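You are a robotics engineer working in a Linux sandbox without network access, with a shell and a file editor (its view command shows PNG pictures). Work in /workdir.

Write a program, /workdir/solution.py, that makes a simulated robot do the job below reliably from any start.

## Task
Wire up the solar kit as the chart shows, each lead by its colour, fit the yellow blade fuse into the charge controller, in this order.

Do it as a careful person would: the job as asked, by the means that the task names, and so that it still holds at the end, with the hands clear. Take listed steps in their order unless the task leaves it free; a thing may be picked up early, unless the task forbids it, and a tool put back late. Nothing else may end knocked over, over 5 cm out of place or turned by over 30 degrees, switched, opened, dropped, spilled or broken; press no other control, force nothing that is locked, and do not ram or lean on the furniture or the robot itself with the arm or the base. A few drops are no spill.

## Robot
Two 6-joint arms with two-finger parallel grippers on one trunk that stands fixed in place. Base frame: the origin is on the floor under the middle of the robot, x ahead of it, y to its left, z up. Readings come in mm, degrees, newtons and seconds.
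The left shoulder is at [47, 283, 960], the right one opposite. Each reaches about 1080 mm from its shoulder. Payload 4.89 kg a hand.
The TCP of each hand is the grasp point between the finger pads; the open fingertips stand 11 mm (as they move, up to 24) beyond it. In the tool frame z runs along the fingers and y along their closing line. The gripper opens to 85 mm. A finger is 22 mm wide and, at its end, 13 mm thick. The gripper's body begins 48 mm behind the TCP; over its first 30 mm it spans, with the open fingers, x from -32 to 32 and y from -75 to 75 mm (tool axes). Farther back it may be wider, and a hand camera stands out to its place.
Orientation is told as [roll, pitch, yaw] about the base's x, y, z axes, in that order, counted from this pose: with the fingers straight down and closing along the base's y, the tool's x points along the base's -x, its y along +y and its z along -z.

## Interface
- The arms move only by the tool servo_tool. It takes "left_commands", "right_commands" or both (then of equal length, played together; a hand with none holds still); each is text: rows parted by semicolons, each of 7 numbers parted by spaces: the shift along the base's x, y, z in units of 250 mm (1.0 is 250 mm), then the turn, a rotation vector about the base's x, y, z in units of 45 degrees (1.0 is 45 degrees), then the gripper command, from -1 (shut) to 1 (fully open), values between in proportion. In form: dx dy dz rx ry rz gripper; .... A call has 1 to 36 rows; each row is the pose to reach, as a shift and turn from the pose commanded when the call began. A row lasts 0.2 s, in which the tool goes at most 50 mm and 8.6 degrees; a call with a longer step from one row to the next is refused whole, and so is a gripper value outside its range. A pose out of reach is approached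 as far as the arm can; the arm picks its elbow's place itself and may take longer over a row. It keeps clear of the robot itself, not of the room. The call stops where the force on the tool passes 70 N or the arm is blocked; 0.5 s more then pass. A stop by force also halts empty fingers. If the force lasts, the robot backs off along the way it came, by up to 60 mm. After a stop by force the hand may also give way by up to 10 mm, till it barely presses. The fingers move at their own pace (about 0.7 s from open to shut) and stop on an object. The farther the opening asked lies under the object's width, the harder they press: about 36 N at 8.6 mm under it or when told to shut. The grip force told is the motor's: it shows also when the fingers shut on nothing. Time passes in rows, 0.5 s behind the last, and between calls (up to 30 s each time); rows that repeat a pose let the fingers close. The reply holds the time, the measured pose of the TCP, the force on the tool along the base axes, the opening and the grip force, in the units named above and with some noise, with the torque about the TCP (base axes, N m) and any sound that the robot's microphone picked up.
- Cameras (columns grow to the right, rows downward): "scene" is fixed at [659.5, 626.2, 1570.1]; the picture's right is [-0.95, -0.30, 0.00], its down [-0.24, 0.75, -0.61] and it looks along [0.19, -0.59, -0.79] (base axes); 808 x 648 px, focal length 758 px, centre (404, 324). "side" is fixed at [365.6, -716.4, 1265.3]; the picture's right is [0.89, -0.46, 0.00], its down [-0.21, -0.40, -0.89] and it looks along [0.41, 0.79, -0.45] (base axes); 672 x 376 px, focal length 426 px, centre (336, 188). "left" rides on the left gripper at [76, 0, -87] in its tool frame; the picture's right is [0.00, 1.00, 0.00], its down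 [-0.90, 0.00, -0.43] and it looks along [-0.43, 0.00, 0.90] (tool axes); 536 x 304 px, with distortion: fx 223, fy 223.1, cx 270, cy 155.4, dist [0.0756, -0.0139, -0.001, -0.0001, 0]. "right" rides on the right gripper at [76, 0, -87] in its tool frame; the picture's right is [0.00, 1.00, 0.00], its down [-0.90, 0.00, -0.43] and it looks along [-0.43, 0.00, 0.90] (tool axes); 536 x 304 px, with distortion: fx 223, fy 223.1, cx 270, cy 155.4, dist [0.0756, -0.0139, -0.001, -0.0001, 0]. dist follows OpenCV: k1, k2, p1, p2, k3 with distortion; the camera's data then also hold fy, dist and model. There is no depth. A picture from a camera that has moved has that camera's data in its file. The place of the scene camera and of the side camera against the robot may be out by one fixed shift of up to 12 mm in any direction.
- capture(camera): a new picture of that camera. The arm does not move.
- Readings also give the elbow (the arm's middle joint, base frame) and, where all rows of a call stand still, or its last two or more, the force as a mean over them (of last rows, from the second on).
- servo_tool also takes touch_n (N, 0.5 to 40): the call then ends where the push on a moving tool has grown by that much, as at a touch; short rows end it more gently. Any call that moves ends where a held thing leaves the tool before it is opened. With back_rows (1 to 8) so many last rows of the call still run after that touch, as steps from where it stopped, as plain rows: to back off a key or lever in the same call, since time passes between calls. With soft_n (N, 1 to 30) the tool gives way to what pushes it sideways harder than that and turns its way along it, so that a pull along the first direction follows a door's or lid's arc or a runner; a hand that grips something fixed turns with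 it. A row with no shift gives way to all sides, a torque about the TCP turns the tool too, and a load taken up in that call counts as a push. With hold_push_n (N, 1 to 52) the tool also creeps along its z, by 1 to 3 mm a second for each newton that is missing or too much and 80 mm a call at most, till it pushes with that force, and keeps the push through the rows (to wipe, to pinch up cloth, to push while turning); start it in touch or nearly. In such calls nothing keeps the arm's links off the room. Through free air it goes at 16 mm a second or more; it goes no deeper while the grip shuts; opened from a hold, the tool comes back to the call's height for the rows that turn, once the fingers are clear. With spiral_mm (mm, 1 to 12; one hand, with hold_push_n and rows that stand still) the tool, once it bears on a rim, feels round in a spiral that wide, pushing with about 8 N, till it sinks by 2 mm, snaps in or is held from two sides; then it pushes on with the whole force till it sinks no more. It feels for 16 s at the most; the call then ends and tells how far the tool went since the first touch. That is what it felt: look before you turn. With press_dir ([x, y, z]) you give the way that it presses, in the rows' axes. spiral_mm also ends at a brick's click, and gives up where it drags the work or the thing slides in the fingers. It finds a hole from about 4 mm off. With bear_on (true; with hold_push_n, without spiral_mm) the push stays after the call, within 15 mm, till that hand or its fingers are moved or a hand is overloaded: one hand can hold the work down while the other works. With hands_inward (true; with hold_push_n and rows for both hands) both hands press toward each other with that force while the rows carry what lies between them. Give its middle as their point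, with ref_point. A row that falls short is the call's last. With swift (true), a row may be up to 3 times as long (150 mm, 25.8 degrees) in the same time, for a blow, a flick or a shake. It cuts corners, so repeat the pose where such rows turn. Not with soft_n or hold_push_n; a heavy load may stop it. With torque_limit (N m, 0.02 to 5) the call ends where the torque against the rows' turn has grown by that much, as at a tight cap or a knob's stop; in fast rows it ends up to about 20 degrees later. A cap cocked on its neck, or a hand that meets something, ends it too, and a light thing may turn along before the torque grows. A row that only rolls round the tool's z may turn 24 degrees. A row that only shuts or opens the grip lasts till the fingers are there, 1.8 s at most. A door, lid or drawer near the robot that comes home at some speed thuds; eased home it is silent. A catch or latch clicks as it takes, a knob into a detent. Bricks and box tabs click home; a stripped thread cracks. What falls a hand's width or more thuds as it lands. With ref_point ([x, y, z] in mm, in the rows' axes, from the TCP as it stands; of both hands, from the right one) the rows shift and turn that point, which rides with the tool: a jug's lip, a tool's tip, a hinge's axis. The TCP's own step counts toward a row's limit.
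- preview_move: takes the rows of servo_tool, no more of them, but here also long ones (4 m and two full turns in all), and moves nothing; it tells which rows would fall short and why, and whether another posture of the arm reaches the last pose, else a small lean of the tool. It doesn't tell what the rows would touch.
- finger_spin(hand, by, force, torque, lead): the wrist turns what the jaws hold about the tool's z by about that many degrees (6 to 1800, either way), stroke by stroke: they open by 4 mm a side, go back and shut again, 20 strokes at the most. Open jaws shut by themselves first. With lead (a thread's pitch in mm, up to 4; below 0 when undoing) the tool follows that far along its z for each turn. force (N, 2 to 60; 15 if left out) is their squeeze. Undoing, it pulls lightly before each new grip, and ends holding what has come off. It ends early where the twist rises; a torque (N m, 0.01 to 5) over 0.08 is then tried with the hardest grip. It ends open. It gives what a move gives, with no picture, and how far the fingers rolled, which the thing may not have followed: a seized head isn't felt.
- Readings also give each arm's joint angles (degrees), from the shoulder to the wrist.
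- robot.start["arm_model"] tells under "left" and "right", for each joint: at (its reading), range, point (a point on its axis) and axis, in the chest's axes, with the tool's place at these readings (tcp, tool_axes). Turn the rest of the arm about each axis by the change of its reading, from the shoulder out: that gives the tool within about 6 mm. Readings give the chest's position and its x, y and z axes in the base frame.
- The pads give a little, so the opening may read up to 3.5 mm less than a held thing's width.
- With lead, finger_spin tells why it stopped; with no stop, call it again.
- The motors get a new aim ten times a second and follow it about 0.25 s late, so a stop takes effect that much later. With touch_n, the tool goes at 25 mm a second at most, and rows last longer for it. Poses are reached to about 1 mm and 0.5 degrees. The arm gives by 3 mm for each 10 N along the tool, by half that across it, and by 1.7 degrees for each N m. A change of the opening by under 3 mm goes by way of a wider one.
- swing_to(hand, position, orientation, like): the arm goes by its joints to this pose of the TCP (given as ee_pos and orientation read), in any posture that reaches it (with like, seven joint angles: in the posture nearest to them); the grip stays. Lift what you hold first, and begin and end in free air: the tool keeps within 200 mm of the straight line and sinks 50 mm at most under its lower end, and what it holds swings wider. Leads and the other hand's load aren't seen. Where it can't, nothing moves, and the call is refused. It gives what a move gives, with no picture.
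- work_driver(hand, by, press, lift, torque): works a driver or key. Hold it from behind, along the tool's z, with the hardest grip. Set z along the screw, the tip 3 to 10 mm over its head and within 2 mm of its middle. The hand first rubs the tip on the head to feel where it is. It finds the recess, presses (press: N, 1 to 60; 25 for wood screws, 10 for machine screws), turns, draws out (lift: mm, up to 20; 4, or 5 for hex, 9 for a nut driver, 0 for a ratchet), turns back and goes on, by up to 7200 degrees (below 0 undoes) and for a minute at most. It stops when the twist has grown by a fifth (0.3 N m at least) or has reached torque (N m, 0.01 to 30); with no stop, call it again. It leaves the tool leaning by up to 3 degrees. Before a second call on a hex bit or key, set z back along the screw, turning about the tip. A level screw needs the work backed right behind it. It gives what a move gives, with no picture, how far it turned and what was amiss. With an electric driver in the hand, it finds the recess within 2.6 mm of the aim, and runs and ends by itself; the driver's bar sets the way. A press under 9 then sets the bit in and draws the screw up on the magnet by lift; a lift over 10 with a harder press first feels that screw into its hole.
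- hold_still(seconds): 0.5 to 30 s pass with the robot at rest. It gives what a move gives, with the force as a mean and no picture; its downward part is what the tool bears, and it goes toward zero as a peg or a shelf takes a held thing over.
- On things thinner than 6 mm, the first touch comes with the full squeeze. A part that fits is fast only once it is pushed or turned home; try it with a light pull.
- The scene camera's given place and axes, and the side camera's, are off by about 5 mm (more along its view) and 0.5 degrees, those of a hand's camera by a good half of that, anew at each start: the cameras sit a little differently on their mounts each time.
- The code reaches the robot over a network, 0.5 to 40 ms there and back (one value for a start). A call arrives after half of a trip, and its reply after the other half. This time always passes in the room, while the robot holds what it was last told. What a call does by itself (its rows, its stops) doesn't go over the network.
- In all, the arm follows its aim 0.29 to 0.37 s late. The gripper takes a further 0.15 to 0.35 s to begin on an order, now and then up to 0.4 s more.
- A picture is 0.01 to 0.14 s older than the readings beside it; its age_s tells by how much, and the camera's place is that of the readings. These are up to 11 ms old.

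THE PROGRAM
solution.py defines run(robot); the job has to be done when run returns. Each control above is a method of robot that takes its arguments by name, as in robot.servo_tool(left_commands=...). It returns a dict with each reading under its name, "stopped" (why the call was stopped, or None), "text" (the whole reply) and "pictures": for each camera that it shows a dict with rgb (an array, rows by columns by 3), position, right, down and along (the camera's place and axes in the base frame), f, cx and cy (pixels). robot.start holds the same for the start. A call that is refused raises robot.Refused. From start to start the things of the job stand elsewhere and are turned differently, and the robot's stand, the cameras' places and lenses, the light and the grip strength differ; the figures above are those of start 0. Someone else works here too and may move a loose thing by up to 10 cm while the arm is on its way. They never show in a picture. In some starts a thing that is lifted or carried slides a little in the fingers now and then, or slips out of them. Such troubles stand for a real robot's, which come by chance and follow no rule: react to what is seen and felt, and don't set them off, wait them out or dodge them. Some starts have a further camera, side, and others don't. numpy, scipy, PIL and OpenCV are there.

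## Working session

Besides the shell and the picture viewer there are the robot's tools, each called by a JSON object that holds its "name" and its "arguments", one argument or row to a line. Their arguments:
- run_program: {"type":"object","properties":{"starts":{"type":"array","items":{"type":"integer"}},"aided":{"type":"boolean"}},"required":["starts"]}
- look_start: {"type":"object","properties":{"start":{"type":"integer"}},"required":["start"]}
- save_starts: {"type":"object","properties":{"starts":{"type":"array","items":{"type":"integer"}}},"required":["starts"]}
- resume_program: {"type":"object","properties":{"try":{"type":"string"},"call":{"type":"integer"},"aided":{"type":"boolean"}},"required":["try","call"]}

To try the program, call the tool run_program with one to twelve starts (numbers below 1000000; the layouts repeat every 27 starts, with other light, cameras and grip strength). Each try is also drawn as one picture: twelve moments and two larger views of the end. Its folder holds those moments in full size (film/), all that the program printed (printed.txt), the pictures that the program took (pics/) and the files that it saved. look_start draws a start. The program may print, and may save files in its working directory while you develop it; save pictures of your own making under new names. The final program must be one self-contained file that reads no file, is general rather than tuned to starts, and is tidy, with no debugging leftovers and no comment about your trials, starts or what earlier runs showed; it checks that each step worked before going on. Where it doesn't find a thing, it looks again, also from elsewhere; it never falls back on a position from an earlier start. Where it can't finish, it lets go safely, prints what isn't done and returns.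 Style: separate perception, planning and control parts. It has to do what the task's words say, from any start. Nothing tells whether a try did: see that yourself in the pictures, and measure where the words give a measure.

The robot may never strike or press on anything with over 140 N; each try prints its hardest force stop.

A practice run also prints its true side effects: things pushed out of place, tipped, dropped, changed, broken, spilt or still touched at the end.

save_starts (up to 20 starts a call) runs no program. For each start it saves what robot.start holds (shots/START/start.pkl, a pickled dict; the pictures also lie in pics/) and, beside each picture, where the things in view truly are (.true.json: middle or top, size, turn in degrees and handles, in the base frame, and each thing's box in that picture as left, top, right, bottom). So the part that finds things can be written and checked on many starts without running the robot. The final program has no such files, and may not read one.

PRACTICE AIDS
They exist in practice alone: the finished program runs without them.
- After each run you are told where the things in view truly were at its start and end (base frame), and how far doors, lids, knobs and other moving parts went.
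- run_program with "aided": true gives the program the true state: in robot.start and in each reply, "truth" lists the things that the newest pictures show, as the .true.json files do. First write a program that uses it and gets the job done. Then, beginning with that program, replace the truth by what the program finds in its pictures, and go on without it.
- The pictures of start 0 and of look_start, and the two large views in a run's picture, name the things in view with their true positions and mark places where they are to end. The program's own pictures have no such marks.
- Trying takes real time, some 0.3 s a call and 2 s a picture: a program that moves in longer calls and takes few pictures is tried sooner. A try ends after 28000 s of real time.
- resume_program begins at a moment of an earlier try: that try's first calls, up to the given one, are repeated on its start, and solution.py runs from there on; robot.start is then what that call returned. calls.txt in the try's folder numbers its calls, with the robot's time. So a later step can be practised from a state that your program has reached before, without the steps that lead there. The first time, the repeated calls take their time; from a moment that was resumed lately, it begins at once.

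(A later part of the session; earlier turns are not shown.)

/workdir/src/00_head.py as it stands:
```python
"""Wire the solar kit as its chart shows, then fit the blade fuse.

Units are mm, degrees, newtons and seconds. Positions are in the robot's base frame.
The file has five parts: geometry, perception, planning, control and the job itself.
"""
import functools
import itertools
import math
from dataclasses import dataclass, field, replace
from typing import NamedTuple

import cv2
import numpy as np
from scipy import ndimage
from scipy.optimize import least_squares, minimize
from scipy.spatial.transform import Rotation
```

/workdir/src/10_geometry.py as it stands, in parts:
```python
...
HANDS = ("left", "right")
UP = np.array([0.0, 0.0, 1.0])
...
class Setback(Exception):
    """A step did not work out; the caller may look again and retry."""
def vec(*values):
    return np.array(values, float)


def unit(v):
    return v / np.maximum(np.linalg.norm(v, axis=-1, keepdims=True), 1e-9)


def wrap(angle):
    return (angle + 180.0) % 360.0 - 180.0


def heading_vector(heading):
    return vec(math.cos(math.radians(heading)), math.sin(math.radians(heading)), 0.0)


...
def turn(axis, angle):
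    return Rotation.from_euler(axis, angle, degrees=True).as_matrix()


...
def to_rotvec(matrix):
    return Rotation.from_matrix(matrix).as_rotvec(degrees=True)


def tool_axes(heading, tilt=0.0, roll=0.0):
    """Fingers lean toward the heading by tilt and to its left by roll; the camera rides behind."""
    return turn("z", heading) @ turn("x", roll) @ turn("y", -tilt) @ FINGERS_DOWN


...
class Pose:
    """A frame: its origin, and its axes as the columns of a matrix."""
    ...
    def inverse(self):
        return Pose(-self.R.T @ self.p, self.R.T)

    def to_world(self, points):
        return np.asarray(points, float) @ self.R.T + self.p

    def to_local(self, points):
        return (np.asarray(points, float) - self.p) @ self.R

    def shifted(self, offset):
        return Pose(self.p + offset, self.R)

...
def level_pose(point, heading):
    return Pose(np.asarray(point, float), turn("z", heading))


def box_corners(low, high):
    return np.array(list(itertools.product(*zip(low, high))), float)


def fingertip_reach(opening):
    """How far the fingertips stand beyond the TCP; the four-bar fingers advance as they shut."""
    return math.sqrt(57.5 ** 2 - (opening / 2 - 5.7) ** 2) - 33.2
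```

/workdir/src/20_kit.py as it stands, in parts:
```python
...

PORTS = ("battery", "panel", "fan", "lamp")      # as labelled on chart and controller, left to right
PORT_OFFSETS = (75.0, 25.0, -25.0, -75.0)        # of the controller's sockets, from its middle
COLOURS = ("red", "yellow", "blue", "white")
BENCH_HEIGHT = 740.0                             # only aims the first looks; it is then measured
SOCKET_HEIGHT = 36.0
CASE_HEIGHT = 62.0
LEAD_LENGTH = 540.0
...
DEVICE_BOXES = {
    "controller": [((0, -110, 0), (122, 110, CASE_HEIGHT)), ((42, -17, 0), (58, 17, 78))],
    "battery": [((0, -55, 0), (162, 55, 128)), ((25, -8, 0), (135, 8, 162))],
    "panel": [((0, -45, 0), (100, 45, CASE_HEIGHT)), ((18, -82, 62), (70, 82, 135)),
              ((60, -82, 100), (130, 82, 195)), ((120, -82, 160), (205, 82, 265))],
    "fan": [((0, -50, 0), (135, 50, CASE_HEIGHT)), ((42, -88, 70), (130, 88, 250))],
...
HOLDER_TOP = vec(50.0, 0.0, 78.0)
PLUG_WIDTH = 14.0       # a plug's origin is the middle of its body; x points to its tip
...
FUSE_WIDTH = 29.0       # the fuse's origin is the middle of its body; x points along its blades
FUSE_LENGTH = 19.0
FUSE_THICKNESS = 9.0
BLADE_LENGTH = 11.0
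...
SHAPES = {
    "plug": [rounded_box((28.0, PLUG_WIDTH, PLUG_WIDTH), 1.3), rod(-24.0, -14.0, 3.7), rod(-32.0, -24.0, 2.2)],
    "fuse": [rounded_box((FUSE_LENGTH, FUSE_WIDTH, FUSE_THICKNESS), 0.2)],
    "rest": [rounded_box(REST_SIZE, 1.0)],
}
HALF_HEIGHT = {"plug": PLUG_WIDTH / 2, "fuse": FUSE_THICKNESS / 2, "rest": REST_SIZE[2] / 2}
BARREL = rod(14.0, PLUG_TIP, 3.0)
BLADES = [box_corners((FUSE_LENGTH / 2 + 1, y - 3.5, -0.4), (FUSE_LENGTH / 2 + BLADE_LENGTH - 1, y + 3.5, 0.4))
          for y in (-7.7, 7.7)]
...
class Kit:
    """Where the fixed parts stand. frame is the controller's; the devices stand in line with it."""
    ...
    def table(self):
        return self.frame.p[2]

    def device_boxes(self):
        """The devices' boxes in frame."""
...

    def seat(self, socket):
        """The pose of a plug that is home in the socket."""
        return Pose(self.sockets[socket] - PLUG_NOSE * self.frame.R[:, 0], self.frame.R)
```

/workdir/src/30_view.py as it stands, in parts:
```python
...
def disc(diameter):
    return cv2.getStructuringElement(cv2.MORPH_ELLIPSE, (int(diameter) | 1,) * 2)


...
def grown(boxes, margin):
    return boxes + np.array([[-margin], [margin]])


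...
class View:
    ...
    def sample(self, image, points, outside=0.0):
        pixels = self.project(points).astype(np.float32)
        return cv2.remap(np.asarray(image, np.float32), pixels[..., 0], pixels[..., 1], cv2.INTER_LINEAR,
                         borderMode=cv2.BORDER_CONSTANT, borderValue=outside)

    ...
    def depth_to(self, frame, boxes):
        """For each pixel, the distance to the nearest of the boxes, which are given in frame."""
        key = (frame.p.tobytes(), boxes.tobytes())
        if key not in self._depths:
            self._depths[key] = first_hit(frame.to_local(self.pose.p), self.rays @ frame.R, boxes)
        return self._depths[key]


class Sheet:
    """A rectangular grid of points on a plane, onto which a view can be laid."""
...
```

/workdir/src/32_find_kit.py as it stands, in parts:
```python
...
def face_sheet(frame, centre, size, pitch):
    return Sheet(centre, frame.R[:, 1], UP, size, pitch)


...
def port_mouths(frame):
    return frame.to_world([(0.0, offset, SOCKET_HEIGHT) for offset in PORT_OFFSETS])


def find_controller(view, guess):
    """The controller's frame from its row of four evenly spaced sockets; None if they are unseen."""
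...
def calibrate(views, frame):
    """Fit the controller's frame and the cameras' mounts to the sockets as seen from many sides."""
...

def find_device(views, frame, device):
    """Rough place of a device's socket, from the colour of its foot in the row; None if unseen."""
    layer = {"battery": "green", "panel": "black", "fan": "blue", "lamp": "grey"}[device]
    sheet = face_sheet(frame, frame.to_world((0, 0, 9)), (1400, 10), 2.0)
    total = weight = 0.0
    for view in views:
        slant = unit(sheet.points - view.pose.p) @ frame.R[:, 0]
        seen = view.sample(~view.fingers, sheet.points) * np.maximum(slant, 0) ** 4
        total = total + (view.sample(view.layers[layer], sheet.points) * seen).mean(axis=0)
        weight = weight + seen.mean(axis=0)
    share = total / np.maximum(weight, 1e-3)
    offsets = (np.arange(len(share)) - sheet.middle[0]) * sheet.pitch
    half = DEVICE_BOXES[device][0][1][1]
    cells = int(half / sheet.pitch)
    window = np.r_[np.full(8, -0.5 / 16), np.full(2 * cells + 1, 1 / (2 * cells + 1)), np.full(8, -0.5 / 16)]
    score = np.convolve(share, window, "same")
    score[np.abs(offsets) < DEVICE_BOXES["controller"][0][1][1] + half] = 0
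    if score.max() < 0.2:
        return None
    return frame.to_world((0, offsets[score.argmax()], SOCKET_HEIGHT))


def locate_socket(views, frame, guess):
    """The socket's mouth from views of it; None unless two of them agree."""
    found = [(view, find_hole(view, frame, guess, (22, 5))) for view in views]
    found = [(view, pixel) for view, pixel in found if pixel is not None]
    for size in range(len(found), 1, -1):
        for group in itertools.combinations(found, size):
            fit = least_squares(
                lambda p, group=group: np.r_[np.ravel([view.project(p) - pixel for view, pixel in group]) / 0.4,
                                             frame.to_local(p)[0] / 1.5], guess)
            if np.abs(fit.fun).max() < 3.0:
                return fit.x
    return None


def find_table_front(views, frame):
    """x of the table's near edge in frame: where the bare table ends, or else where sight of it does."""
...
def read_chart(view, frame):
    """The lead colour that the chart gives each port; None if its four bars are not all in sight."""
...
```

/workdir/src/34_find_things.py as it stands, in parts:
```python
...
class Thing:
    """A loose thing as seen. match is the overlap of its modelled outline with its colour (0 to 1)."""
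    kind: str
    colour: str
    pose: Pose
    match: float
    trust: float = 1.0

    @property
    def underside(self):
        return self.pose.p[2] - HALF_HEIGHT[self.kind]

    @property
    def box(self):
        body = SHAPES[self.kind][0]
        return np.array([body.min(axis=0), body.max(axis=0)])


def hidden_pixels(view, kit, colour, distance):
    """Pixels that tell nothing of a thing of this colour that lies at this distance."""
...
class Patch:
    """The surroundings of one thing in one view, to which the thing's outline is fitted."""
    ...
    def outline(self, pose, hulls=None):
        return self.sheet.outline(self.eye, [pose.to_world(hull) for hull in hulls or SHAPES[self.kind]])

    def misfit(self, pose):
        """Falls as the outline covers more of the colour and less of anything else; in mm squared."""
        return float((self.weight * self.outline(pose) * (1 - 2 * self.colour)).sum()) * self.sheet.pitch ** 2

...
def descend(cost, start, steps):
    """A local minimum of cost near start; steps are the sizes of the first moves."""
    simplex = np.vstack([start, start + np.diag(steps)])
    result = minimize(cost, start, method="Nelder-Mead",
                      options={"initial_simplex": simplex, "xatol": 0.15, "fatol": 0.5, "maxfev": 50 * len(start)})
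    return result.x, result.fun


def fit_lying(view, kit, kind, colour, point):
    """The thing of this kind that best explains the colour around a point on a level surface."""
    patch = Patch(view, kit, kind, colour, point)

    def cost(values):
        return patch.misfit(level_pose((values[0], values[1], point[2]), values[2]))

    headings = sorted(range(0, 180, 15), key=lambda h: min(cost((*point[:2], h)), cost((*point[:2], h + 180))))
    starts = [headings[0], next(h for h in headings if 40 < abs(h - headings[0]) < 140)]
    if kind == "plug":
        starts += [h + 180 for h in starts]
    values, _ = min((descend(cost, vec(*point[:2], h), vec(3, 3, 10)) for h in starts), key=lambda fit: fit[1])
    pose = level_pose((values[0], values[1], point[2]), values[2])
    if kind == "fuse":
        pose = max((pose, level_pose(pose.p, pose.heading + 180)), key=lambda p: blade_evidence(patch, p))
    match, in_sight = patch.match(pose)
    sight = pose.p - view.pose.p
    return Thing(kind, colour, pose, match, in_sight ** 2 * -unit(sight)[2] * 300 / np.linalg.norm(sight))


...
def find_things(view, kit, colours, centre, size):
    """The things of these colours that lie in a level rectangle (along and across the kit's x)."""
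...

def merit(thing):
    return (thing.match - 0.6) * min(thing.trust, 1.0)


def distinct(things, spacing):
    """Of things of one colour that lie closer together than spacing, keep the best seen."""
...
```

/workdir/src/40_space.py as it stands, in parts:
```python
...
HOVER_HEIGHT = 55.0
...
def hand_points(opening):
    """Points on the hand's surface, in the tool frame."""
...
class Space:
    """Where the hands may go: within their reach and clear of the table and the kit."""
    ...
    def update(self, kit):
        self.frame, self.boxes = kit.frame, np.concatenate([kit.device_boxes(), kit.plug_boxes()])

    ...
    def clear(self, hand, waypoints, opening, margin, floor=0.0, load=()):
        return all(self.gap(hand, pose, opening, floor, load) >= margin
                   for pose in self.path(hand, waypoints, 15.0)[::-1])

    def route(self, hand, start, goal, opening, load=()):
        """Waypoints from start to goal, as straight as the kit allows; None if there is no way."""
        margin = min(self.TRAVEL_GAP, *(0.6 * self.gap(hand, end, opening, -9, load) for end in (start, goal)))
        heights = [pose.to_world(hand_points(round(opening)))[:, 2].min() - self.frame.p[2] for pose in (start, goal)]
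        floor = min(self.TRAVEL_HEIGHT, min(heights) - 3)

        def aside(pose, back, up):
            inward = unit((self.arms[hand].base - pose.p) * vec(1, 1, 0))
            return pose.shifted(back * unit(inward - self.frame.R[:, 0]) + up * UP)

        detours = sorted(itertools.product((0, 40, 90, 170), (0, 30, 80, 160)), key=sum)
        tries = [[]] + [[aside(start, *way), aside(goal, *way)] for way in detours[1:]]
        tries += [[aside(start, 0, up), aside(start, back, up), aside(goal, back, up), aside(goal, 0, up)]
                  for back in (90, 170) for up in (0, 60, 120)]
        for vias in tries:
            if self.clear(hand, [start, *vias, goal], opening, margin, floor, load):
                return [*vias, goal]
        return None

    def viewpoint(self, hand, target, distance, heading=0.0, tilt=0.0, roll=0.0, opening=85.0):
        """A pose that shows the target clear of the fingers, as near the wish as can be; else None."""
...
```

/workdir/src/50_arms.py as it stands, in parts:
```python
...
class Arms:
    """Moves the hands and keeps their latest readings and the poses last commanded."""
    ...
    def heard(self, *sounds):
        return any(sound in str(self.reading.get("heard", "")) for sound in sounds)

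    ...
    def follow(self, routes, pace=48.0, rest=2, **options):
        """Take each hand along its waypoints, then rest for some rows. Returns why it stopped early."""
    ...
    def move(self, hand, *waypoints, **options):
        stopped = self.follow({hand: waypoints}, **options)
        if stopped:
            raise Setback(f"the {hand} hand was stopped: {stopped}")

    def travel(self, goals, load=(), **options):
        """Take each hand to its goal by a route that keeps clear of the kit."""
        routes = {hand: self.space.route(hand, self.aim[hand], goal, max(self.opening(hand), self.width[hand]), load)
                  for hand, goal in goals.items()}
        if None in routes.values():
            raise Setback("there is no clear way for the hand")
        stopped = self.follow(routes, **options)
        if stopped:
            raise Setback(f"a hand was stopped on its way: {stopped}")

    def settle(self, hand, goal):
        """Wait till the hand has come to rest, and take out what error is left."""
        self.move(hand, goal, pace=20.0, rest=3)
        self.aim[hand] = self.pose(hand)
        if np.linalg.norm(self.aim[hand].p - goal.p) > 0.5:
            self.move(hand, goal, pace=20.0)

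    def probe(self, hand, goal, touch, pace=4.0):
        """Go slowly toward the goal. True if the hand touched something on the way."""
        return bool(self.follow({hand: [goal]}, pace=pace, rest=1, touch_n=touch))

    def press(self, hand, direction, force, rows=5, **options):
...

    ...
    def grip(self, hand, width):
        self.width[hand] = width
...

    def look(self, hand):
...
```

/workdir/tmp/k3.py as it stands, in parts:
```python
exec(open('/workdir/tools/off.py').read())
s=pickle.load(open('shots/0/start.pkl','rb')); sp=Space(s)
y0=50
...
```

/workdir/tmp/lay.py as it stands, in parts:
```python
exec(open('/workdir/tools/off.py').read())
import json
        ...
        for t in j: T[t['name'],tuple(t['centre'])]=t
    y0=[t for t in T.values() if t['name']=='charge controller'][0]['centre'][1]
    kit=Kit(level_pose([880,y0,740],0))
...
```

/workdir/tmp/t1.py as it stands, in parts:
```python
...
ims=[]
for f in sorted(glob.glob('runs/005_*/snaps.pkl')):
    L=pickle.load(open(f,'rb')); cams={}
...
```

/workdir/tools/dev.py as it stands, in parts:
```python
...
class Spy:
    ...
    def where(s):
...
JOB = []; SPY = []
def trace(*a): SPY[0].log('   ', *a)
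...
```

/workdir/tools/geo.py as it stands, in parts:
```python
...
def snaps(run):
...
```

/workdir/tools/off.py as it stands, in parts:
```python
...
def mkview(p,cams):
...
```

```bash
cd /workdir; cat > src/36_close_up.py <<'E'


# --- Close looks at one thing ---------------------------------------------------------

def refit(views, kit, thing):
    """The thing's pose from two views, which also tell whether it is propped up on something."""
    patches = [Patch(view, kit, thing.kind, thing.colour, thing.pose.p) for view in views]

    def pose_of(values):
        axes = turn("z", thing.pose.heading + values[3]) @ turn("y", values[4])
        return Pose(thing.pose.p + values[:3], axes)

    def cost(values):
        return sum(patch.misfit(pose_of(values)) for patch in patches) + 1.5 * abs(values[2]) + 0.6 * abs(values[4])

    values = np.zeros(5)
    for steps in (vec(2, 2, 3, 6, 8), vec(1, 1, 1.5, 3, 4)):
        values, _ = descend(cost, values, steps)
    matches = [patch.match(pose_of(values)) for patch in patches]
    return replace(thing, pose=pose_of(values), match=min([m for m, in_sight in matches if in_sight > 0.4], default=0))


def fit_held(view, kit, thing, held):
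    """(pose in the tool frame, match) of a thing that may have slid or swung between the pads."""
    patch = Patch(view, kit, thing.kind, thing.colour, view.tool.to_world(held.p))

    def pose_of(values):
        return Pose(held.p + vec(values[0], 0, values[1]), turn("y", values[2]) @ held.R)

    def cost(values):
        return patch.misfit(view.tool @ pose_of(values)) + 1.2 * math.hypot(*values[:2]) + 0.5 * abs(values[2])

    starts = (vec(0, 0, 0), vec(0, 5, 0), vec(4, 2, 15), vec(-4, 2, -15))
    values, _ = min((descend(cost, start, vec(2, 2, 6)) for start in starts), key=lambda fit: fit[1])
    return pose_of(values), patch.match(view.tool @ pose_of(values))[0]


def measure_seating(view, kit, socket, colour):
    """(how far the plug stands out from its seat, match)"""
    seat = kit.seat(socket)
    others = replace(kit, seated={other: c for other, c in kit.seated.items() if other != socket})
    patch = Patch(view, others, "plug", colour, seat.p)

    def pose_of(values):
        return seat @ Pose(vec(-values[0], 0, 0), turn("x", values[1]))

    fits = [descend(lambda v: patch.misfit(pose_of(v)), vec(0, roll), vec(3, 10)) for roll in (0, 30, -30)]
    values, _ = min(fits, key=lambda fit: fit[1])
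    return values[0], patch.match(pose_of(values))[0]


class Clutter:
    """What lies around a thing, as a map: flat where a lead lies, raised where something stands higher."""

    def __init__(self, view, kit, thing):
        centre = vec(*thing.pose.p[:2], thing.underside + 3.0)
        self.sheet = sheet = Sheet(centre, kit.frame.R[:, 0], kit.frame.R[:, 1], (440, 640), 1.0)
        open_view = ~view.fingers & np.isinf(view.depth_to(kit.frame, grown(kit.device_boxes(), 1.5)))
        coloured = np.max([view.layers[colour] for colour in (*COLOURS, "wood")], axis=0)
        hulls = SHAPES[thing.kind] + {"plug": [BARREL], "fuse": BLADES, "rest": []}[thing.kind]
        own = sheet.outline(view.pose.p, [thing.pose.to_world(hull) for hull in hulls], 1)
        body = sheet.outline(view.pose.p, [thing.pose.to_world(hulls[0])], 1)
        seen = view.sample(coloured * open_view, sheet.points) > 0.45
        foreign = (seen & (cv2.dilate(own, disc(5)) < 0.5)).astype(np.uint8)
        self.flat = cv2.morphologyEx(foreign, cv2.MORPH_OPEN, np.ones((2, 2), np.uint8))
        abutting = cv2.erode(self.flat, disc(3)) * (cv2.dilate(body, disc(11)) > 0.5)
        self.raised = np.maximum(cv2.morphologyEx(self.flat, cv2.MORPH_OPEN, disc(9)),
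                                 self.flat * cv2.dilate(abutting, disc(41)))
        self.raised = cv2.dilate(self.raised, disc(5))
        unknown = view.sample(open_view, sheet.points) < 0.5
        self.room = np.minimum(cv2.distanceTransform(1 - self.flat, cv2.DIST_L2, 5), np.where(unknown, 15, 60))

    def at(self, layer, points):
        cells = np.round(self.sheet.cells(points)).astype(int)
        return layer[np.clip(cells[..., 1], 0, layer.shape[0] - 1), np.clip(cells[..., 0], 0, layer.shape[1] - 1)]
E
cat > src/42_grasps.py <<'E'


# --- Grasps ---------------------------------------------------------------------------

class Style(NamedTuple):
    """How the hand sits on a thing that lies flat."""
    spin: float      # the hand's heading less the thing's: a multiple of 90
    skew: float      # further spin, which the closing fingers pass on to the thing
    tilt: float
    roll: float
    along: float     # how far ahead of the thing's middle the fingertips are, in the hand's heading
    spare: float     # opening beyond the thing's width
    rise: float      # the fingertips' height over the surface

    @property
    def height(self):
        """The height on the thing's side from which the pads bite."""
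        return self.rise + (self.spare / 2 + 13) * abs(math.sin(math.radians(self.roll)))


def styles(highest, **options):
    """The combinations of the options, each given as {value: cost}, as (cost, style)."""
    choices = itertools.product(*(options[name].items() for name in Style._fields))
    priced = [(sum(cost for _, cost in choice), Style(*(value for value, _ in choice))) for choice in choices]
    return sorted((cost, style) for cost, style in priced if style.height <= highest)


def end_on_styles(over, half_width):
    """Pinches on a thing's two ends, above what sticks out of them; they need no room at its sides."""
    priced = styles(99, spin={90: 6, 270: 6}, skew={0: 0, 12: 2, -12: 2}, tilt={25: 0, 15: 1, 38: 2}, roll={0: 0},
                    along={-1: 0, -4: 1, -7: 3}, spare={12: 0}, rise={0: 0})

    def rise(style):
        tilt = math.radians(style.tilt)
        return over - max(11 * math.cos(tilt) - style.along - half_width, 0) * math.tan(tilt)

    return [(cost, style._replace(rise=max(rise(style), 2.0))) for cost, style in priced]


PLUGGING_STYLES = styles(7.5, spin={0: 0}, skew={0: 0, 12: 3, -12: 3, 24: 9, -24: 9}, tilt={25: 0, 15: 2, 35: 3, 5: 5},
                         roll={0: 0, 10: 4, -10: 4, 20: 13, -20: 13}, along={-2: 0, -8: 3, 3: 5},
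                         spare={14: 0, 7: 4}, rise={1.5: 0, 5.5: 4})
FITTING_STYLES = styles(1.0, spin={180: 0}, skew={0: 0}, tilt={-55: 0, -48: 2}, roll={0: 0}, along={-4: 0},
                        spare={12: 0, 8: 3}, rise={0.8: 0})
MOVING_STYLES = {
    "plug": sorted(end_on_styles(11.0, 3.7) + styles(
        7.5, spin={0: 0, 180: 2}, skew={0: 0, 20: 5, -20: 5}, tilt={15: 0, 30: 2, 0: 1, -15: 2, -30: 4},
        roll={0: 0, 10: 3, -10: 3, 20: 9, -20: 9}, along={0: 0, -13: 3, 13: 3}, spare={14: 0, 7: 4}, rise={1.5: 0, 5.5: 4})),
    "fuse": sorted(end_on_styles(5.6, 11.0) + styles(
        4.6, spin={0: 0, 180: 0}, skew={0: 0, 15: 4, -15: 4}, tilt={15: 0, 30: 2, 0: 1, -15: 1, -30: 3},
        roll={0: 0, 8: 5, -8: 5}, along={0: 0, -8: 3, 8: 3}, spare={14: 0, 8: 3}, rise={1.2: 0, 4.5: 6})),
    "rest": styles(9, spin={0: 0, 90: 0, 180: 0, 270: 0}, skew={0: 0}, tilt={10: 0, 25: 1, -10: 1, -25: 3}, roll={0: 0},
                   along={0: 0, -14: 3, 14: 3}, spare={14: 0, 8: 3}, rise={6.5: 0}),
}


def backed_off(pose, height=HOVER_HEIGHT):
    """The pose drawn back along the fingers till it is about that much higher."""
    return pose.shifted(-pose.R[:, 2] * height / max(-pose.R[2, 2], 0.8))


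@dataclass
class Grasp:
    hand: str
    thing: Thing
    style: Style

    def __post_init__(self):
        self.width = np.ptp(self.thing.box[:, 0 if self.style.spin % 180 else 1])
        self.opening = self.width + self.style.spare
        self.pose = self._tool_pose(self.style)

    @functools.cached_property
    def held(self):
        """The thing's pose in the tool frame, once the fingers have shut and squared it."""
        square = self.style._replace(skew=0, roll=0, rise=self.style.height)
        return self._tool_pose(square).inverse() @ self.thing.pose

    def _tool_pose(self, style):
        pose = self.thing.pose
        axes = tool_axes(pose.heading + style.spin + style.skew, style.tilt, style.roll)
        pinch = pose.p + style.along * heading_vector(pose.heading + style.spin)
        drop = 11 * abs(axes[2, 0]) + (self.opening / 2 + 13) * abs(axes[2, 1])
        tip = vec(*pinch[:2], self.thing.underside + style.rise + drop)
        across = unit(axes[:, 1] * vec(1, 1, 0))
        tip += across * ((pinch + 3 * UP - tip) @ axes[:, 1]) / (across @ axes[:, 1])
        return Pose(tip - fingertip_reach(self.width) * axes[:, 2], axes)

    def crowding(self, clutter):
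        """The cost of what lies where the fingertips land and sweep."""
        x, y, back = np.meshgrid(np.linspace(-11, 11, 8), np.linspace(self.width / 2, self.opening / 2 + 13, 8), (0, 10))
        strip = np.column_stack([x.ravel(), y.ravel(), fingertip_reach(self.width) - back.ravel()])
        points = self.pose.to_world(np.vstack([strip, strip * vec(1, -1, 1)]))
        heights = points[:, 2] - self.thing.underside
        flat = clutter.at(clutter.flat, points) * (heights < 12) * (1.0 if self.style.rise < 4 else 0.1)
        raised = clutter.at(clutter.raised, points) * (heights < 19)
        return 150 * flat.mean() + 500 * raised.mean()


def can_enter(space, hand, pose, opening, margin=2.0):
    """Whether the hand can come down along its fingers to this pose."""
    return all(space.gap(hand, backed_off(pose, share * HOVER_HEIGHT), opening) >= margin
               for share in (0.0, 1.0, 0.25, 0.5, 0.75))


def grasps_by_cost(space, thing, clutter, priced_styles, hands, limit):
    """The grasps that the hands can make, cheapest first, as (cost, grasp)."""
    hands = sorted(hands, key=lambda hand: abs(space.arms[hand].base[1] - thing.pose.p[1]))
    margin = 2.0 if thing.underside < space.frame.p[2] + 30 else 0.3
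    waiting = []
    for number, (cost, style) in enumerate([*priced_styles, (limit, None)]):
        while waiting and waiting[0][0] <= min(cost, limit):
            total, _, grasp = heapq.heappop(waiting)
            yield total, grasp
        if cost >= limit:
            return
        for rank, hand in enumerate(hands):
            grasp = Grasp(hand, thing, style)
            if can_enter(space, hand, grasp.pose, grasp.opening, margin):
                tight = max(0.0, 6 - space.gap(hand, grasp.pose, grasp.opening))
                crowding = grasp.crowding(clutter) if clutter else 0.0
                heapq.heappush(waiting, (cost + rank + tight + crowding, (number, rank), grasp))
E
cat > src/44_plans.py <<'E'


# --- What to do with a thing ----------------------------------------------------------

@dataclass
class Plan:
    """Take the thing with this grasp, then set it down at place or, with no place, fit it."""
    cost: float
    grasp: Grasp
    place: Pose = None


class Planner:
    DETOUR = 13.0          # the cost of setting a thing down and taking it anew
    LIMIT = 70.0

    def __init__(self, space, kit):
        self.space, self.kit = space, kit

    def plugging_pose(self, hand, held, socket):
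        """The tool's pose with the held plug home in the socket, rolled as little as can be; else None."""
        seat = self.kit.seat(socket)
        for roll in (0, 12, -12, 24, -24):
            pose = Pose(seat.p, seat.R @ turn("x", roll)) @ held.inverse()
            steps = (pose, pose.shifted(-25 * seat.R[:, 0]), backed_off(pose, 25), backed_off(pose))
            if all(self.space.gap(hand, step, PLUG_WIDTH + 12) >= 2.0 for step in steps):
                return pose
        return None

    def fitting_pose(self, hand, held):
        """The tool's pose with the held fuse home in its holder; None if the hand cannot get there."""
        for heading in (0, 180):
            pose = self.kit.fuse_seat(heading) @ held.inverse()
            if all(self.space.gap(hand, pose.shifted(up * UP), FUSE_WIDTH) > 0 for up in (12, 45)):
                return pose
        return None

    def for_plug(self, plug, socket, clutter, shunned):
        def pluggable(grasp):
            return self.plugging_pose(grasp.hand, grasp.held, socket) is not None

        def usable(place):
            return self._direct(replace(plug, pose=place), None, PLUGGING_STYLES[:2], pluggable, ()) is not None

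        anchors = [self.kit.sockets[other] for other, colour in self.kit.seated.items() if colour == plug.colour]
        direct = self._direct(plug, clutter, PLUGGING_STYLES, pluggable, shunned)
        places = [(cost, place) for cost, place in self._table_places(plug, clutter)
                  if all(np.linalg.norm(place.p - anchor) < LEAD_LENGTH - 60 for anchor in anchors)]
        return self._moving(plug, clutter, places, usable, shunned, direct) or direct

    def for_fuse(self, fuse, clutter, shunned, fit):
        """Fit the fuse if that is asked and it lies well; else bring it onto the controller's top."""
        def fittable(grasp):
            return self.fitting_pose(grasp.hand, grasp.held) is not None

        def usable(place):
            on_table = place.p[2] < self.kit.table + 30
            return on_table or self._direct(replace(fuse, pose=place), None, FITTING_STYLES, fittable, ()) is not None

        direct = self._direct(fuse, clutter, FITTING_STYLES, fittable, shunned) if fit else None
        places = [(0.02 * abs(heading) + 0.05 * x, self.kit.frame @ level_pose((x, y, CASE_HEIGHT + FUSE_THICKNESS / 2), heading))
                  for x, y in ((30, 58), (30, -58), (45, 65), (45, -65)) for heading in (40, -40, 65, -65, 95, -95)]
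        places += [(cost + self.DETOUR, place) for cost, place in self._table_places(fuse, clutter)]
        return self._moving(fuse, clutter, places, usable, shunned, direct) or direct

    def for_rest(self, rest, home, clutter, shunned):
        return self._moving(rest, clutter, [(0.0, home)], lambda place: True, shunned, None)

    def _direct(self, thing, clutter, priced_styles, serves, shunned):
        hands = [hand for hand in HANDS if any(serves(Grasp(hand, thing, style._replace(tilt=tilt)))
                                               for _, style in priced_styles[:1] for tilt in (style.tilt, style.tilt + 10))]
        for cost, grasp in grasps_by_cost(self.space, thing, clutter, priced_styles, hands, self.LIMIT):
            if (grasp.hand, grasp.style) not in shunned and serves(grasp):
                return Plan(cost, grasp)
        return None

    def _moving(self, thing, clutter, places, usable, shunned, rival):
        """The cheapest way to set the thing down at a usable place, if that is cheaper than the rival plan."""
        best, limit = None, rival.cost - self.DETOUR if rival else self.LIMIT
        places = sorted(places, key=lambda priced: priced[0])
        is_usable = functools.cache(lambda index: usable(places[index][1]))
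        grasps = grasps_by_cost(self.space, thing, clutter, MOVING_STYLES[thing.kind], HANDS, limit)
        for cost, grasp in itertools.islice(grasps, 30):
            if (grasp.hand, grasp.style) in shunned:
                continue
            for index, (more, place) in enumerate(places):
                if cost + more - places[0][0] >= limit:
                    break
                pose = place @ grasp.held.inverse()
                if can_enter(self.space, grasp.hand, pose, grasp.opening, 0.3) and is_usable(index):
                    best, limit = Plan(cost + more + self.DETOUR, grasp, place), cost + more - places[0][0]
                    break
        return best

    def _table_places(self, thing, clutter):
        """Roomy places on the table near the thing, with it turned toward the kit, as (cost, pose)."""
        frame = self.kit.frame
        now = frame.inverse() @ thing.pose
        places = []
        for x in np.arange(-75, self.kit.table_front + 55, -25):
            for y in now.p[1] + np.arange(-275, 276, 25):
                spot = vec(x, y, HALF_HEIGHT[thing.kind])
                cramped = max(0.0, 42 - clutter.at(clutter.room, frame.to_world(spot)))
                for swing in {round(np.clip(-now.heading, -most, most)) for most in (20, 55, 100)}:
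                    heading = now.heading + swing
                    cost = 0.03 * np.linalg.norm(spot - now.p) + 0.4 * cramped + 0.03 * abs(heading)
                    if np.linalg.norm(spot - now.p) > 30 or abs(swing) > 30:
                        places.append((cost, frame @ level_pose(spot, heading)))
        return places

    def dragging(self, thing, clutter):
        """(hand, tool pose with its shut fingertips on the thing, shift) to draw it out; else None."""
        top = thing.pose.p + HALF_HEIGHT[thing.kind] * UP
        depth = self.kit.frame.to_local(top)[0]
        best, best_gap = None, 1.5
        for hand, heading, tilt, roll in itertools.product(HANDS, range(-90, 91, 22), (0, 10, 20, 30), range(-30, 31, 10)):
            axes = tool_axes(heading, tilt, roll)
            points = hand_points(0) @ axes.T
            pose = Pose(top - points[points[:, 2] < points[:, 2].min() + 1].mean(axis=0), axes)
            shift = -max(depth + 55, 40) * self.kit.frame.R[:, 0]
            steps = [backed_off(pose, up) for up in (0, 30, 60, 90)] + [pose.shifted(share * shift) for share in (0.3, 0.6, 1)]
            gap = math.inf
            for step in steps:
                gap = min(gap, self.space.gap(hand, step, 0), 12.0) if gap > best_gap else gap
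            if gap > best_gap:
                best, best_gap = (hand, pose, shift), gap
        return best


def outer_plug(plugs, kit):
    """Of a lead's two loose plugs, the one to take first: it leaves without crossing its own lead."""
    return min(plugs, key=lambda plug: kit.frame.to_local(plug.pose.p)[0])
E
cat > src/52_skills.py <<'E'


class Skills:
    """What one hand does with one thing. Each skill checks itself and raises Setback if it failed."""

    def __init__(self, arms, planner):
        self.arms, self.planner, self.kit = arms, planner, planner.kit
        self.grasp = None      # of the thing now in a hand
        self.held = None       # its pose in the tool frame

    @property
    def load(self):
        return (self.held.to_world(self.grasp.thing.extent),)

    def close_in(self, grasp, overview):
        """Hover over the thing and look again; returns the grasp made to fit what is seen."""
        arms, hand, thing = self.arms, grasp.hand, grasp.thing
        arms.width[hand] = grasp.opening
        arms.work_at(hand, backed_off(grasp.pose), rest=3)
        view = arms.look(hand)
        if Patch(view, self.kit, thing.kind, thing.colour, thing.pose.p).match(thing.pose)[1] < 0.4:
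            return grasp
        fresh = refit([overview, view], self.kit, thing)
        trace("refit", fresh.pose.p, fresh.pose.p - thing.pose.p, "h%.0f" % fresh.pose.heading, "dh%.0f" % wrap(fresh.pose.heading - thing.pose.heading), "pitch%.0f" % math.degrees(math.asin(fresh.pose.R[2, 0])), "m%.2f" % fresh.match)  #DEV
        if fresh.match < 0.55:
            raise Setback(f"the {thing.name} is no longer where it was")
        return Grasp(hand, fresh, grasp.style)

    def pick(self, grasp):
        arms, hand = self.arms, grasp.hand
        arms.settle(hand, backed_off(grasp.pose, 22.0))
        if arms.probe(hand, grasp.pose, 4.0):
            short = arms.pose(hand).p[2] - grasp.pose.p[2]
            trace("touch short %.1f" % short)  #DEV
            if short > 4.5:
                arms.move(hand, backed_off(grasp.pose))
                raise Setback(f"the fingers met something above the {grasp.thing.name}")
            arms.move(hand, arms.aim[hand].shifted(0.8 * UP))
        self.held = grasp.held.shifted((grasp.pose.p - arms.aim[hand].p) @ grasp.pose.R * vec(1, 0, 1))
        arms.grip(hand, 0.0)
        self.grasp = grasp
        if not self.holding():
            opening = arms.opening(hand)
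            self.let_go()
            raise Setback(f"the fingers shut to {opening:.1f} mm on the {grasp.thing.name}")
        arms.move(hand, backed_off(arms.aim[hand]), pace=25.0, rest=1)
        self.check_grip()

    def holding(self):
        return -3.5 < self.arms.opening(self.grasp.hand) - self.grasp.width < 2.0

    def check_grip(self):
        if not self.holding():
            raise Setback(f"the {self.grasp.thing.name} slipped out of the fingers")

    def carry(self, goal, rest=2):
        hand = self.grasp.hand
        arch = min(0.25 * np.linalg.norm(goal.p - self.arms.aim[hand].p), 70.0) if self.grasp.thing.kind == "plug" else 0
        self.arms.travel({hand: goal}, self.load, arch, pace=32.0, rest=rest)
        self.check_grip()

    def look_at_hold(self):
        """Update the held thing's pose from a picture of it between the fingers."""
        thing = self.grasp.thing
        held, match = fit_held(self.arms.look(self.grasp.hand), self.kit, thing, self.held)
        trace("held", held.p - self.held.p, to_rotvec(held.R @ self.held.R.T), "m%.2f" % match)  #DEV
        if match > 0.5:
            self.held = held

    def let_go(self):
        hand, opening = self.grasp.hand, self.grasp.opening
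        self.grasp = None
        self.arms.grip(hand, opening)
        self.arms.move(hand, backed_off(self.arms.aim[hand]), pace=25.0, rest=0)

    def set_down(self, place):
        """Lower the held thing at the place till it touches, and let go."""
        arms, hand = self.arms, self.grasp.hand
        pose = place @ self.held.inverse()
        self.carry(backed_off(pose), rest=0)
        arms.move(hand, pose.shifted(12 * UP), pace=20.0)
        if arms.probe(hand, pose.shifted(-1.5 * UP), 2.5, pace=2.5):
            arms.move(hand, arms.aim[hand].shifted(0.7 * UP), rest=0)
        self.let_go()

    def plug_in(self, socket):
        arms, hand, inward = self.arms, self.grasp.hand, self.kit.frame.R[:, 0]

        def home():
            pose = self.planner.plugging_pose(hand, self.held, socket)
            if pose is None:
                raise Setback(f"the {self.grasp.thing.name} sits too badly in the fingers")
            return pose

        for _ in range(2):
            self.carry(home().shifted(30 * UP - 125 * inward), rest=3)
            self.look_at_hold()
            pose = home()
            arms.move(hand, pose.shifted(12 * UP - 50 * inward), pose.shifted(-19 * inward), pace=25.0, rest=0)
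            arms.settle(hand, pose.shifted(-19 * inward))
            self.check_grip()
            if self._push_home(pose, inward, 20.0, 5.0):
                self.kit.seated[socket] = self.grasp.thing.colour
                self.let_go()
                return
            arms.move(hand, arms.aim[hand].shifted(-25 * inward), pose.shifted(20 * UP - 60 * inward), pace=15.0)
            self.check_grip()
        raise Setback(f"the {self.grasp.thing.name} would not go into its socket")

    def fit_fuse(self):
        arms, hand = self.arms, self.grasp.hand

        def home():
            pose = self.planner.fitting_pose(hand, self.held)
            if pose is None:
                raise Setback("the fuse sits too badly in the fingers")
            return pose

        for _ in range(2):
            self.carry(home().shifted(40 * UP), rest=3)
            self.look_at_hold()
            pose = home()
            arms.settle(hand, pose.shifted((BLADE_LENGTH + 6) * UP))
            self.check_grip()
            arms.look(hand)  #DEV
            if self._push_home(pose, -UP, 25.0, 3.0):
                arms.look(hand)  #DEV
                self.let_go()
                return
            arms.look(hand)  #DEV
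            arms.move(hand, arms.aim[hand].shifted(30 * UP), pace=10.0)
            self.check_grip()
        raise Setback("the fuse would not go into its holder")

    def _push_home(self, pose, direction, force, search):
        """Touch the opening's rim, feel for the opening and press in. True once it is heard to catch."""
        arms, hand = self.arms, self.grasp.hand
        arms.probe(hand, pose.shifted(3 * direction), 3.0, pace=2.5)
        trace("touch at", (arms.pose(hand).p - pose.p))  #DEV
        if not arms.heard("snap", "click"):
            arms.press(hand, direction, force, spiral_mm=search)
            trace("spiral to", (arms.pose(hand).p - pose.p))  #DEV
        if not arms.heard("snap", "click") and (arms.pose(hand).p - pose.p) @ direction > -5.0:
            arms.press(hand, direction, 1.6 * force, rows=8)
            trace("press to", (arms.pose(hand).p - pose.p))  #DEV
        return arms.heard("snap", "click")

    def drag(self, hand, pose, shift):
        """Press the shut fingertips lightly on a thing and draw it along the table."""
        arms = self.arms
        arms.width[hand] = 0.0
        arms.work_at(hand, backed_off(pose, 90.0))
        if arms.probe(hand, backed_off(pose, 8.0), 5.0, pace=5.0):
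            arms.move(hand, backed_off(pose, 90.0), pace=20.0)
            raise Setback("the hand met something on its way down")
        if arms.probe(hand, pose.shifted(-4 * UP), 2.0, pace=2.0):
            arms.follow({hand: [arms.aim[hand].shifted(shift)]}, pace=6.0, hold_push_n=3.0, press_dir=[0, 0, -1])
        arms.move(hand, backed_off(arms.aim[hand], 90.0), pace=25.0)
E
cat > src/60_job.py <<'E'


# ======================================================================================
# The job
# ======================================================================================

class Survey:
    """Finds the fixed parts, reads the chart and calibrates the hand cameras."""

    # (distance, heading, tilt, roll) of the looks at the controller's sockets
    CALIBRATION_LOOKS = ((190, 0, 38, 0), (200, 35, 30, 0), (200, 0, 20, 22), (200, 0, 20, -22), (200, -35, 30, 0))

    def __init__(self, arms):
        self.arms, self.space = arms, arms.space
        self.overviews = []

    def find_kit(self):
        frame = self._find_controller()
        kit = Kit(frame)
        self._find_devices(kit)
        self.space.update(kit)
        views = [view for hand in HANDS for look in self.CALIBRATION_LOOKS
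                 for view in self.arms.view(hand, frame.to_world((0, 0, SOCKET_HEIGHT)), *look)]
        kit.frame = calibrate(views, frame)
        kit.sockets.update({("controller", port): mouth for port, mouth in zip(PORTS, port_mouths(kit.frame))})
        self._locate_sockets(kit)
        self.space.update(kit)
        return kit

    def _overview(self, ahead, spread):
        """One look with each hand, from high up."""
        goals = {hand: self.space.viewpoint(hand, vec(ahead, side * spread, BENCH_HEIGHT + 20), 420, 0, 25)
                 for hand, side in zip(HANDS, (1, -1))}
        self.arms.travel(goals, rest=3)
        views = [self.arms.look(hand) for hand in HANDS]
        self.overviews += views
        return views

    def _find_controller(self):
        for ahead, spread in ((880, 220), (880, 420), (960, 180), (760, 250)):
            for holder in filter(lambda found: found is not None, map(find_holder, self._overview(ahead, spread))):
                guess = level_pose(holder - HOLDER_TOP + 8 * UP, 0.0)
                for distance, tilt in ((200, 40), (270, 32)):
                    for view in self.arms.view(None, guess.to_world((0, 0, SOCKET_HEIGHT)), distance, 0, tilt):
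                        frame = find_controller(view, guess)
                        if frame is not None:
                            return frame
        raise Setback("the charge controller was not found")

    def _find_devices(self, kit):
        for offset in (None, 300, -300, 480, -480):
            if offset is not None:
                self.overviews += self.arms.view(None, kit.frame.to_world((0, offset, 20)), 340, 0, 35)
            places = find_devices(self.overviews, kit.frame)
            if places is not None:
                kit.sockets.update({(device, device): place for device, place in places.items()})
                return
        raise Setback("not all four devices were found")

    def _locate_sockets(self, kit):
        views = []
        for device in sorted(PORTS, key=lambda name: kit.sockets[name, name][1]):
            guess, mouth = kit.sockets[device, device], None
            guess = kit.frame.to_world((0, kit.frame.to_local(guess)[1], SOCKET_HEIGHT))
            for distance, heading, tilt in ((160, 0, 40), (160, 25, 35), (160, -25, 35), (130, 0, 48), (200, 0, 25)):
                views += self.arms.view(None, guess, distance, heading, tilt)
                mouth = locate_socket([view for view in views if np.linalg.norm(view.pose.p - guess) < 270], kit.frame, guess)
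                if mouth is not None:
                    break
            if mouth is None:
                raise Setback(f"the {device}'s socket was not found")
            kit.sockets[device, device] = mouth

    def read_wiring(self, kit):
        """The lead colour for each port."""
        for offset, distance, heading, tilt in ((0, 400, 0, 55), (80, 380, 10, 48), (-80, 380, -10, 48), (0, 480, 0, 42)):
            for view in self.arms.view(None, kit.frame.to_world((280, offset, 125)), distance, heading, tilt):
                wiring = read_chart(view, kit.frame)
                trace("chart", wiring)  #DEV
                wiring = wiring or dict(zip(PORTS, COLOURS))  #DEV
                if wiring is not None:
                    return wiring
        raise Setback("the chart could not be read")


class Bench:
    """Keeps track of the loose things, and looks for them where they are not as last seen."""

    def __init__(self, arms, kit):
        self.arms, self.kit = arms, kit
        self.things = []

    def take_stock(self):
        frame = self.kit.frame
        views = [view for y in (220, -220) for view in self.arms.view(None, frame.to_world((-180, y, 0)), 310, 0, -6)]
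        self.kit.table_front = find_table_front(views, frame) or self.kit.table_front
        found = [thing for view in views for thing in find_things(view, self.kit, (*COLOURS, "wood"), frame.to_world((-100, 0, 0)), (460, 1100))]
        self.things = distinct(found, 14.0)

    def known(self, kind, colour):
        return [thing for thing in self.things if (thing.kind, thing.colour) == (kind, colour)]

    def note(self, old, place):
        """The thing has been moved to the place, or has left the table if there is none."""
        self.things = [thing for thing in self.things
                       if thing.name != old.name or np.linalg.norm(thing.pose.p - old.pose.p) > 15]
        if place is not None:
            self.things.append(replace(old, pose=place))

    def _search_spots(self, kind, colour):
        frame = self.kit.frame
        known = [thing.pose.p for thing in self.known(kind, colour)]
        if len(known) == 2 and np.linalg.norm(known[0] - known[1]) < 120:
            known = [np.mean(known, axis=0)]
        grid = [frame.to_world((x, y, 0)) for x in (-60, -220) for y in (0, 260, -260)]
        grid.sort(key=lambda spot: np.linalg.norm(spot - (known or [frame.p])[0]))
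        edges = sorted(y + side * DEVICE_BOXES[device][0][1][1] for (device, _), mouth in self.kit.sockets.items()
                       for y in [0.0 if device == "controller" else frame.to_local(mouth)[1]] for side in (-1, 1))
        gaps = sorted({round((a + b) / 2) for a, b in itertools.pairwise(edges) if 20 < b - a < 75}, key=abs)
        return ([(spot, 215) for spot in known] + [(spot, 290) for spot in grid]
                + [(frame.to_world((50, y, 0)), 280) for y in gaps]
                + [(frame.to_world((-150, y, 0)), 320) for y in (500, -500)])

    def find(self, kind, colour, count=1):
        """Fresh sightings of up to count such things."""
        found = []
        for spot, distance in self._search_spots(kind, colour):
            for view in self.arms.view(None, spot, distance):
                found = distinct(found + self._sight(view, kind, colour, spot), 14.0)
            if len(found) >= count:
                break
        self.things = [thing for thing in self.things if (thing.kind, thing.colour) != (kind, colour)] + found[:count]
        if not found:
            raise Setback(f"no {colour} {kind} was found")
        return found[:count]

    def close_view(self, thing):
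        """The thing as seen from right above it, looking again if it was seen from afar."""
        if thing.trust > 0.9:
            return thing
        for view in self.arms.view(None, thing.pose.p, 215):
            for fresh in self._sight(view, thing.kind, thing.colour, thing.pose.p):
                if np.linalg.norm(fresh.pose.p - thing.pose.p) < 20:
                    return max(fresh, thing, key=merit)
        return thing

    def _sight(self, view, kind, colour, spot):
        things = find_things(view, self.kit, (colour,), vec(*spot[:2], self.kit.table), (400, 560))
        if kind == "fuse":
            things += find_on_controller(view, self.kit)
        trace("sight", [(t.name, t.pose.p, round(t.pose.heading), round(t.match, 2), round(t.trust, 2)) for t in things])  #DEV
        return [thing for thing in things if thing.kind == kind]


class Job:
    TRIES = 7          # for each plug, and for the fuse

    def __init__(self, robot):
        self.arms = Arms(robot, Space(robot.start))
        self.kit = self.wiring = self.bench = self.planner = self.skills = self.rest_home = None
        self.fuse_fitted = False
        JOB[:] = [self]  #DEV

    def prepare(self):
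        self.arms.width = dict.fromkeys(HANDS, 28.0)
        survey = Survey(self.arms)
        self.kit = survey.find_kit()
        trace("frame", self.kit.frame.p, "%.2f" % self.kit.frame.heading, {k[0][:3]: v for k, v in self.kit.sockets.items() if k[0] != "controller"}, [(c.mount.p, to_rotvec(c.mount.R)) for c in self.arms.cameras.values()])  #DEV
        self.wiring = survey.read_wiring(self.kit)
        self.planner = Planner(self.arms.space, self.kit)
        self.skills = Skills(self.arms, self.planner)
        self.bench = Bench(self.arms, self.kit)
        self.bench.take_stock()
        trace("stock", self.kit.table_front, [(t.name, t.pose.p, round(t.pose.heading), round(t.match, 2)) for t in self.bench.things])  #DEV
        self.rest_home = next((rest.pose for rest in self.bench.known("rest", "wood")), None)

    def handle(self, find, plan_for, finish, done=lambda thing: False):
        """Find a thing and bring it step by step to its goal, looking anew after each step or setback."""
        shunned = set()
        for _ in range(self.TRIES):
            thing = plan = None
            try:
                thing = self.bench.close_view(find())
                if done(thing):
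                    return True
                clutter = Clutter(thing.view, self.kit, thing)
                plan = plan_for(thing, clutter, shunned)
                trace("plan", thing.name, plan and ("%.0f" % plan.cost, plan.grasp.hand, tuple(round(v, 1) for v in plan.grasp.style), plan.place and (plan.place.p, round(plan.place.heading))))  #DEV
                if plan is None:
                    self._draw_out(thing, clutter)
                    continue
                self.skills.pick(self.skills.close_in(plan.grasp, thing.view))
                if plan.place is None:
                    finish()
                    self.bench.note(thing, None)
                    return True
                self.skills.set_down(plan.place)
                self.bench.note(thing, plan.place)
                shunned.clear()
            except Setback as setback:
                print(f"Setback: {setback}")
                trace("SETBACK", setback)  #DEV
                if thing is None:
                    return False
                if plan is not None:
                    shunned.add((plan.grasp.hand, plan.grasp.style))
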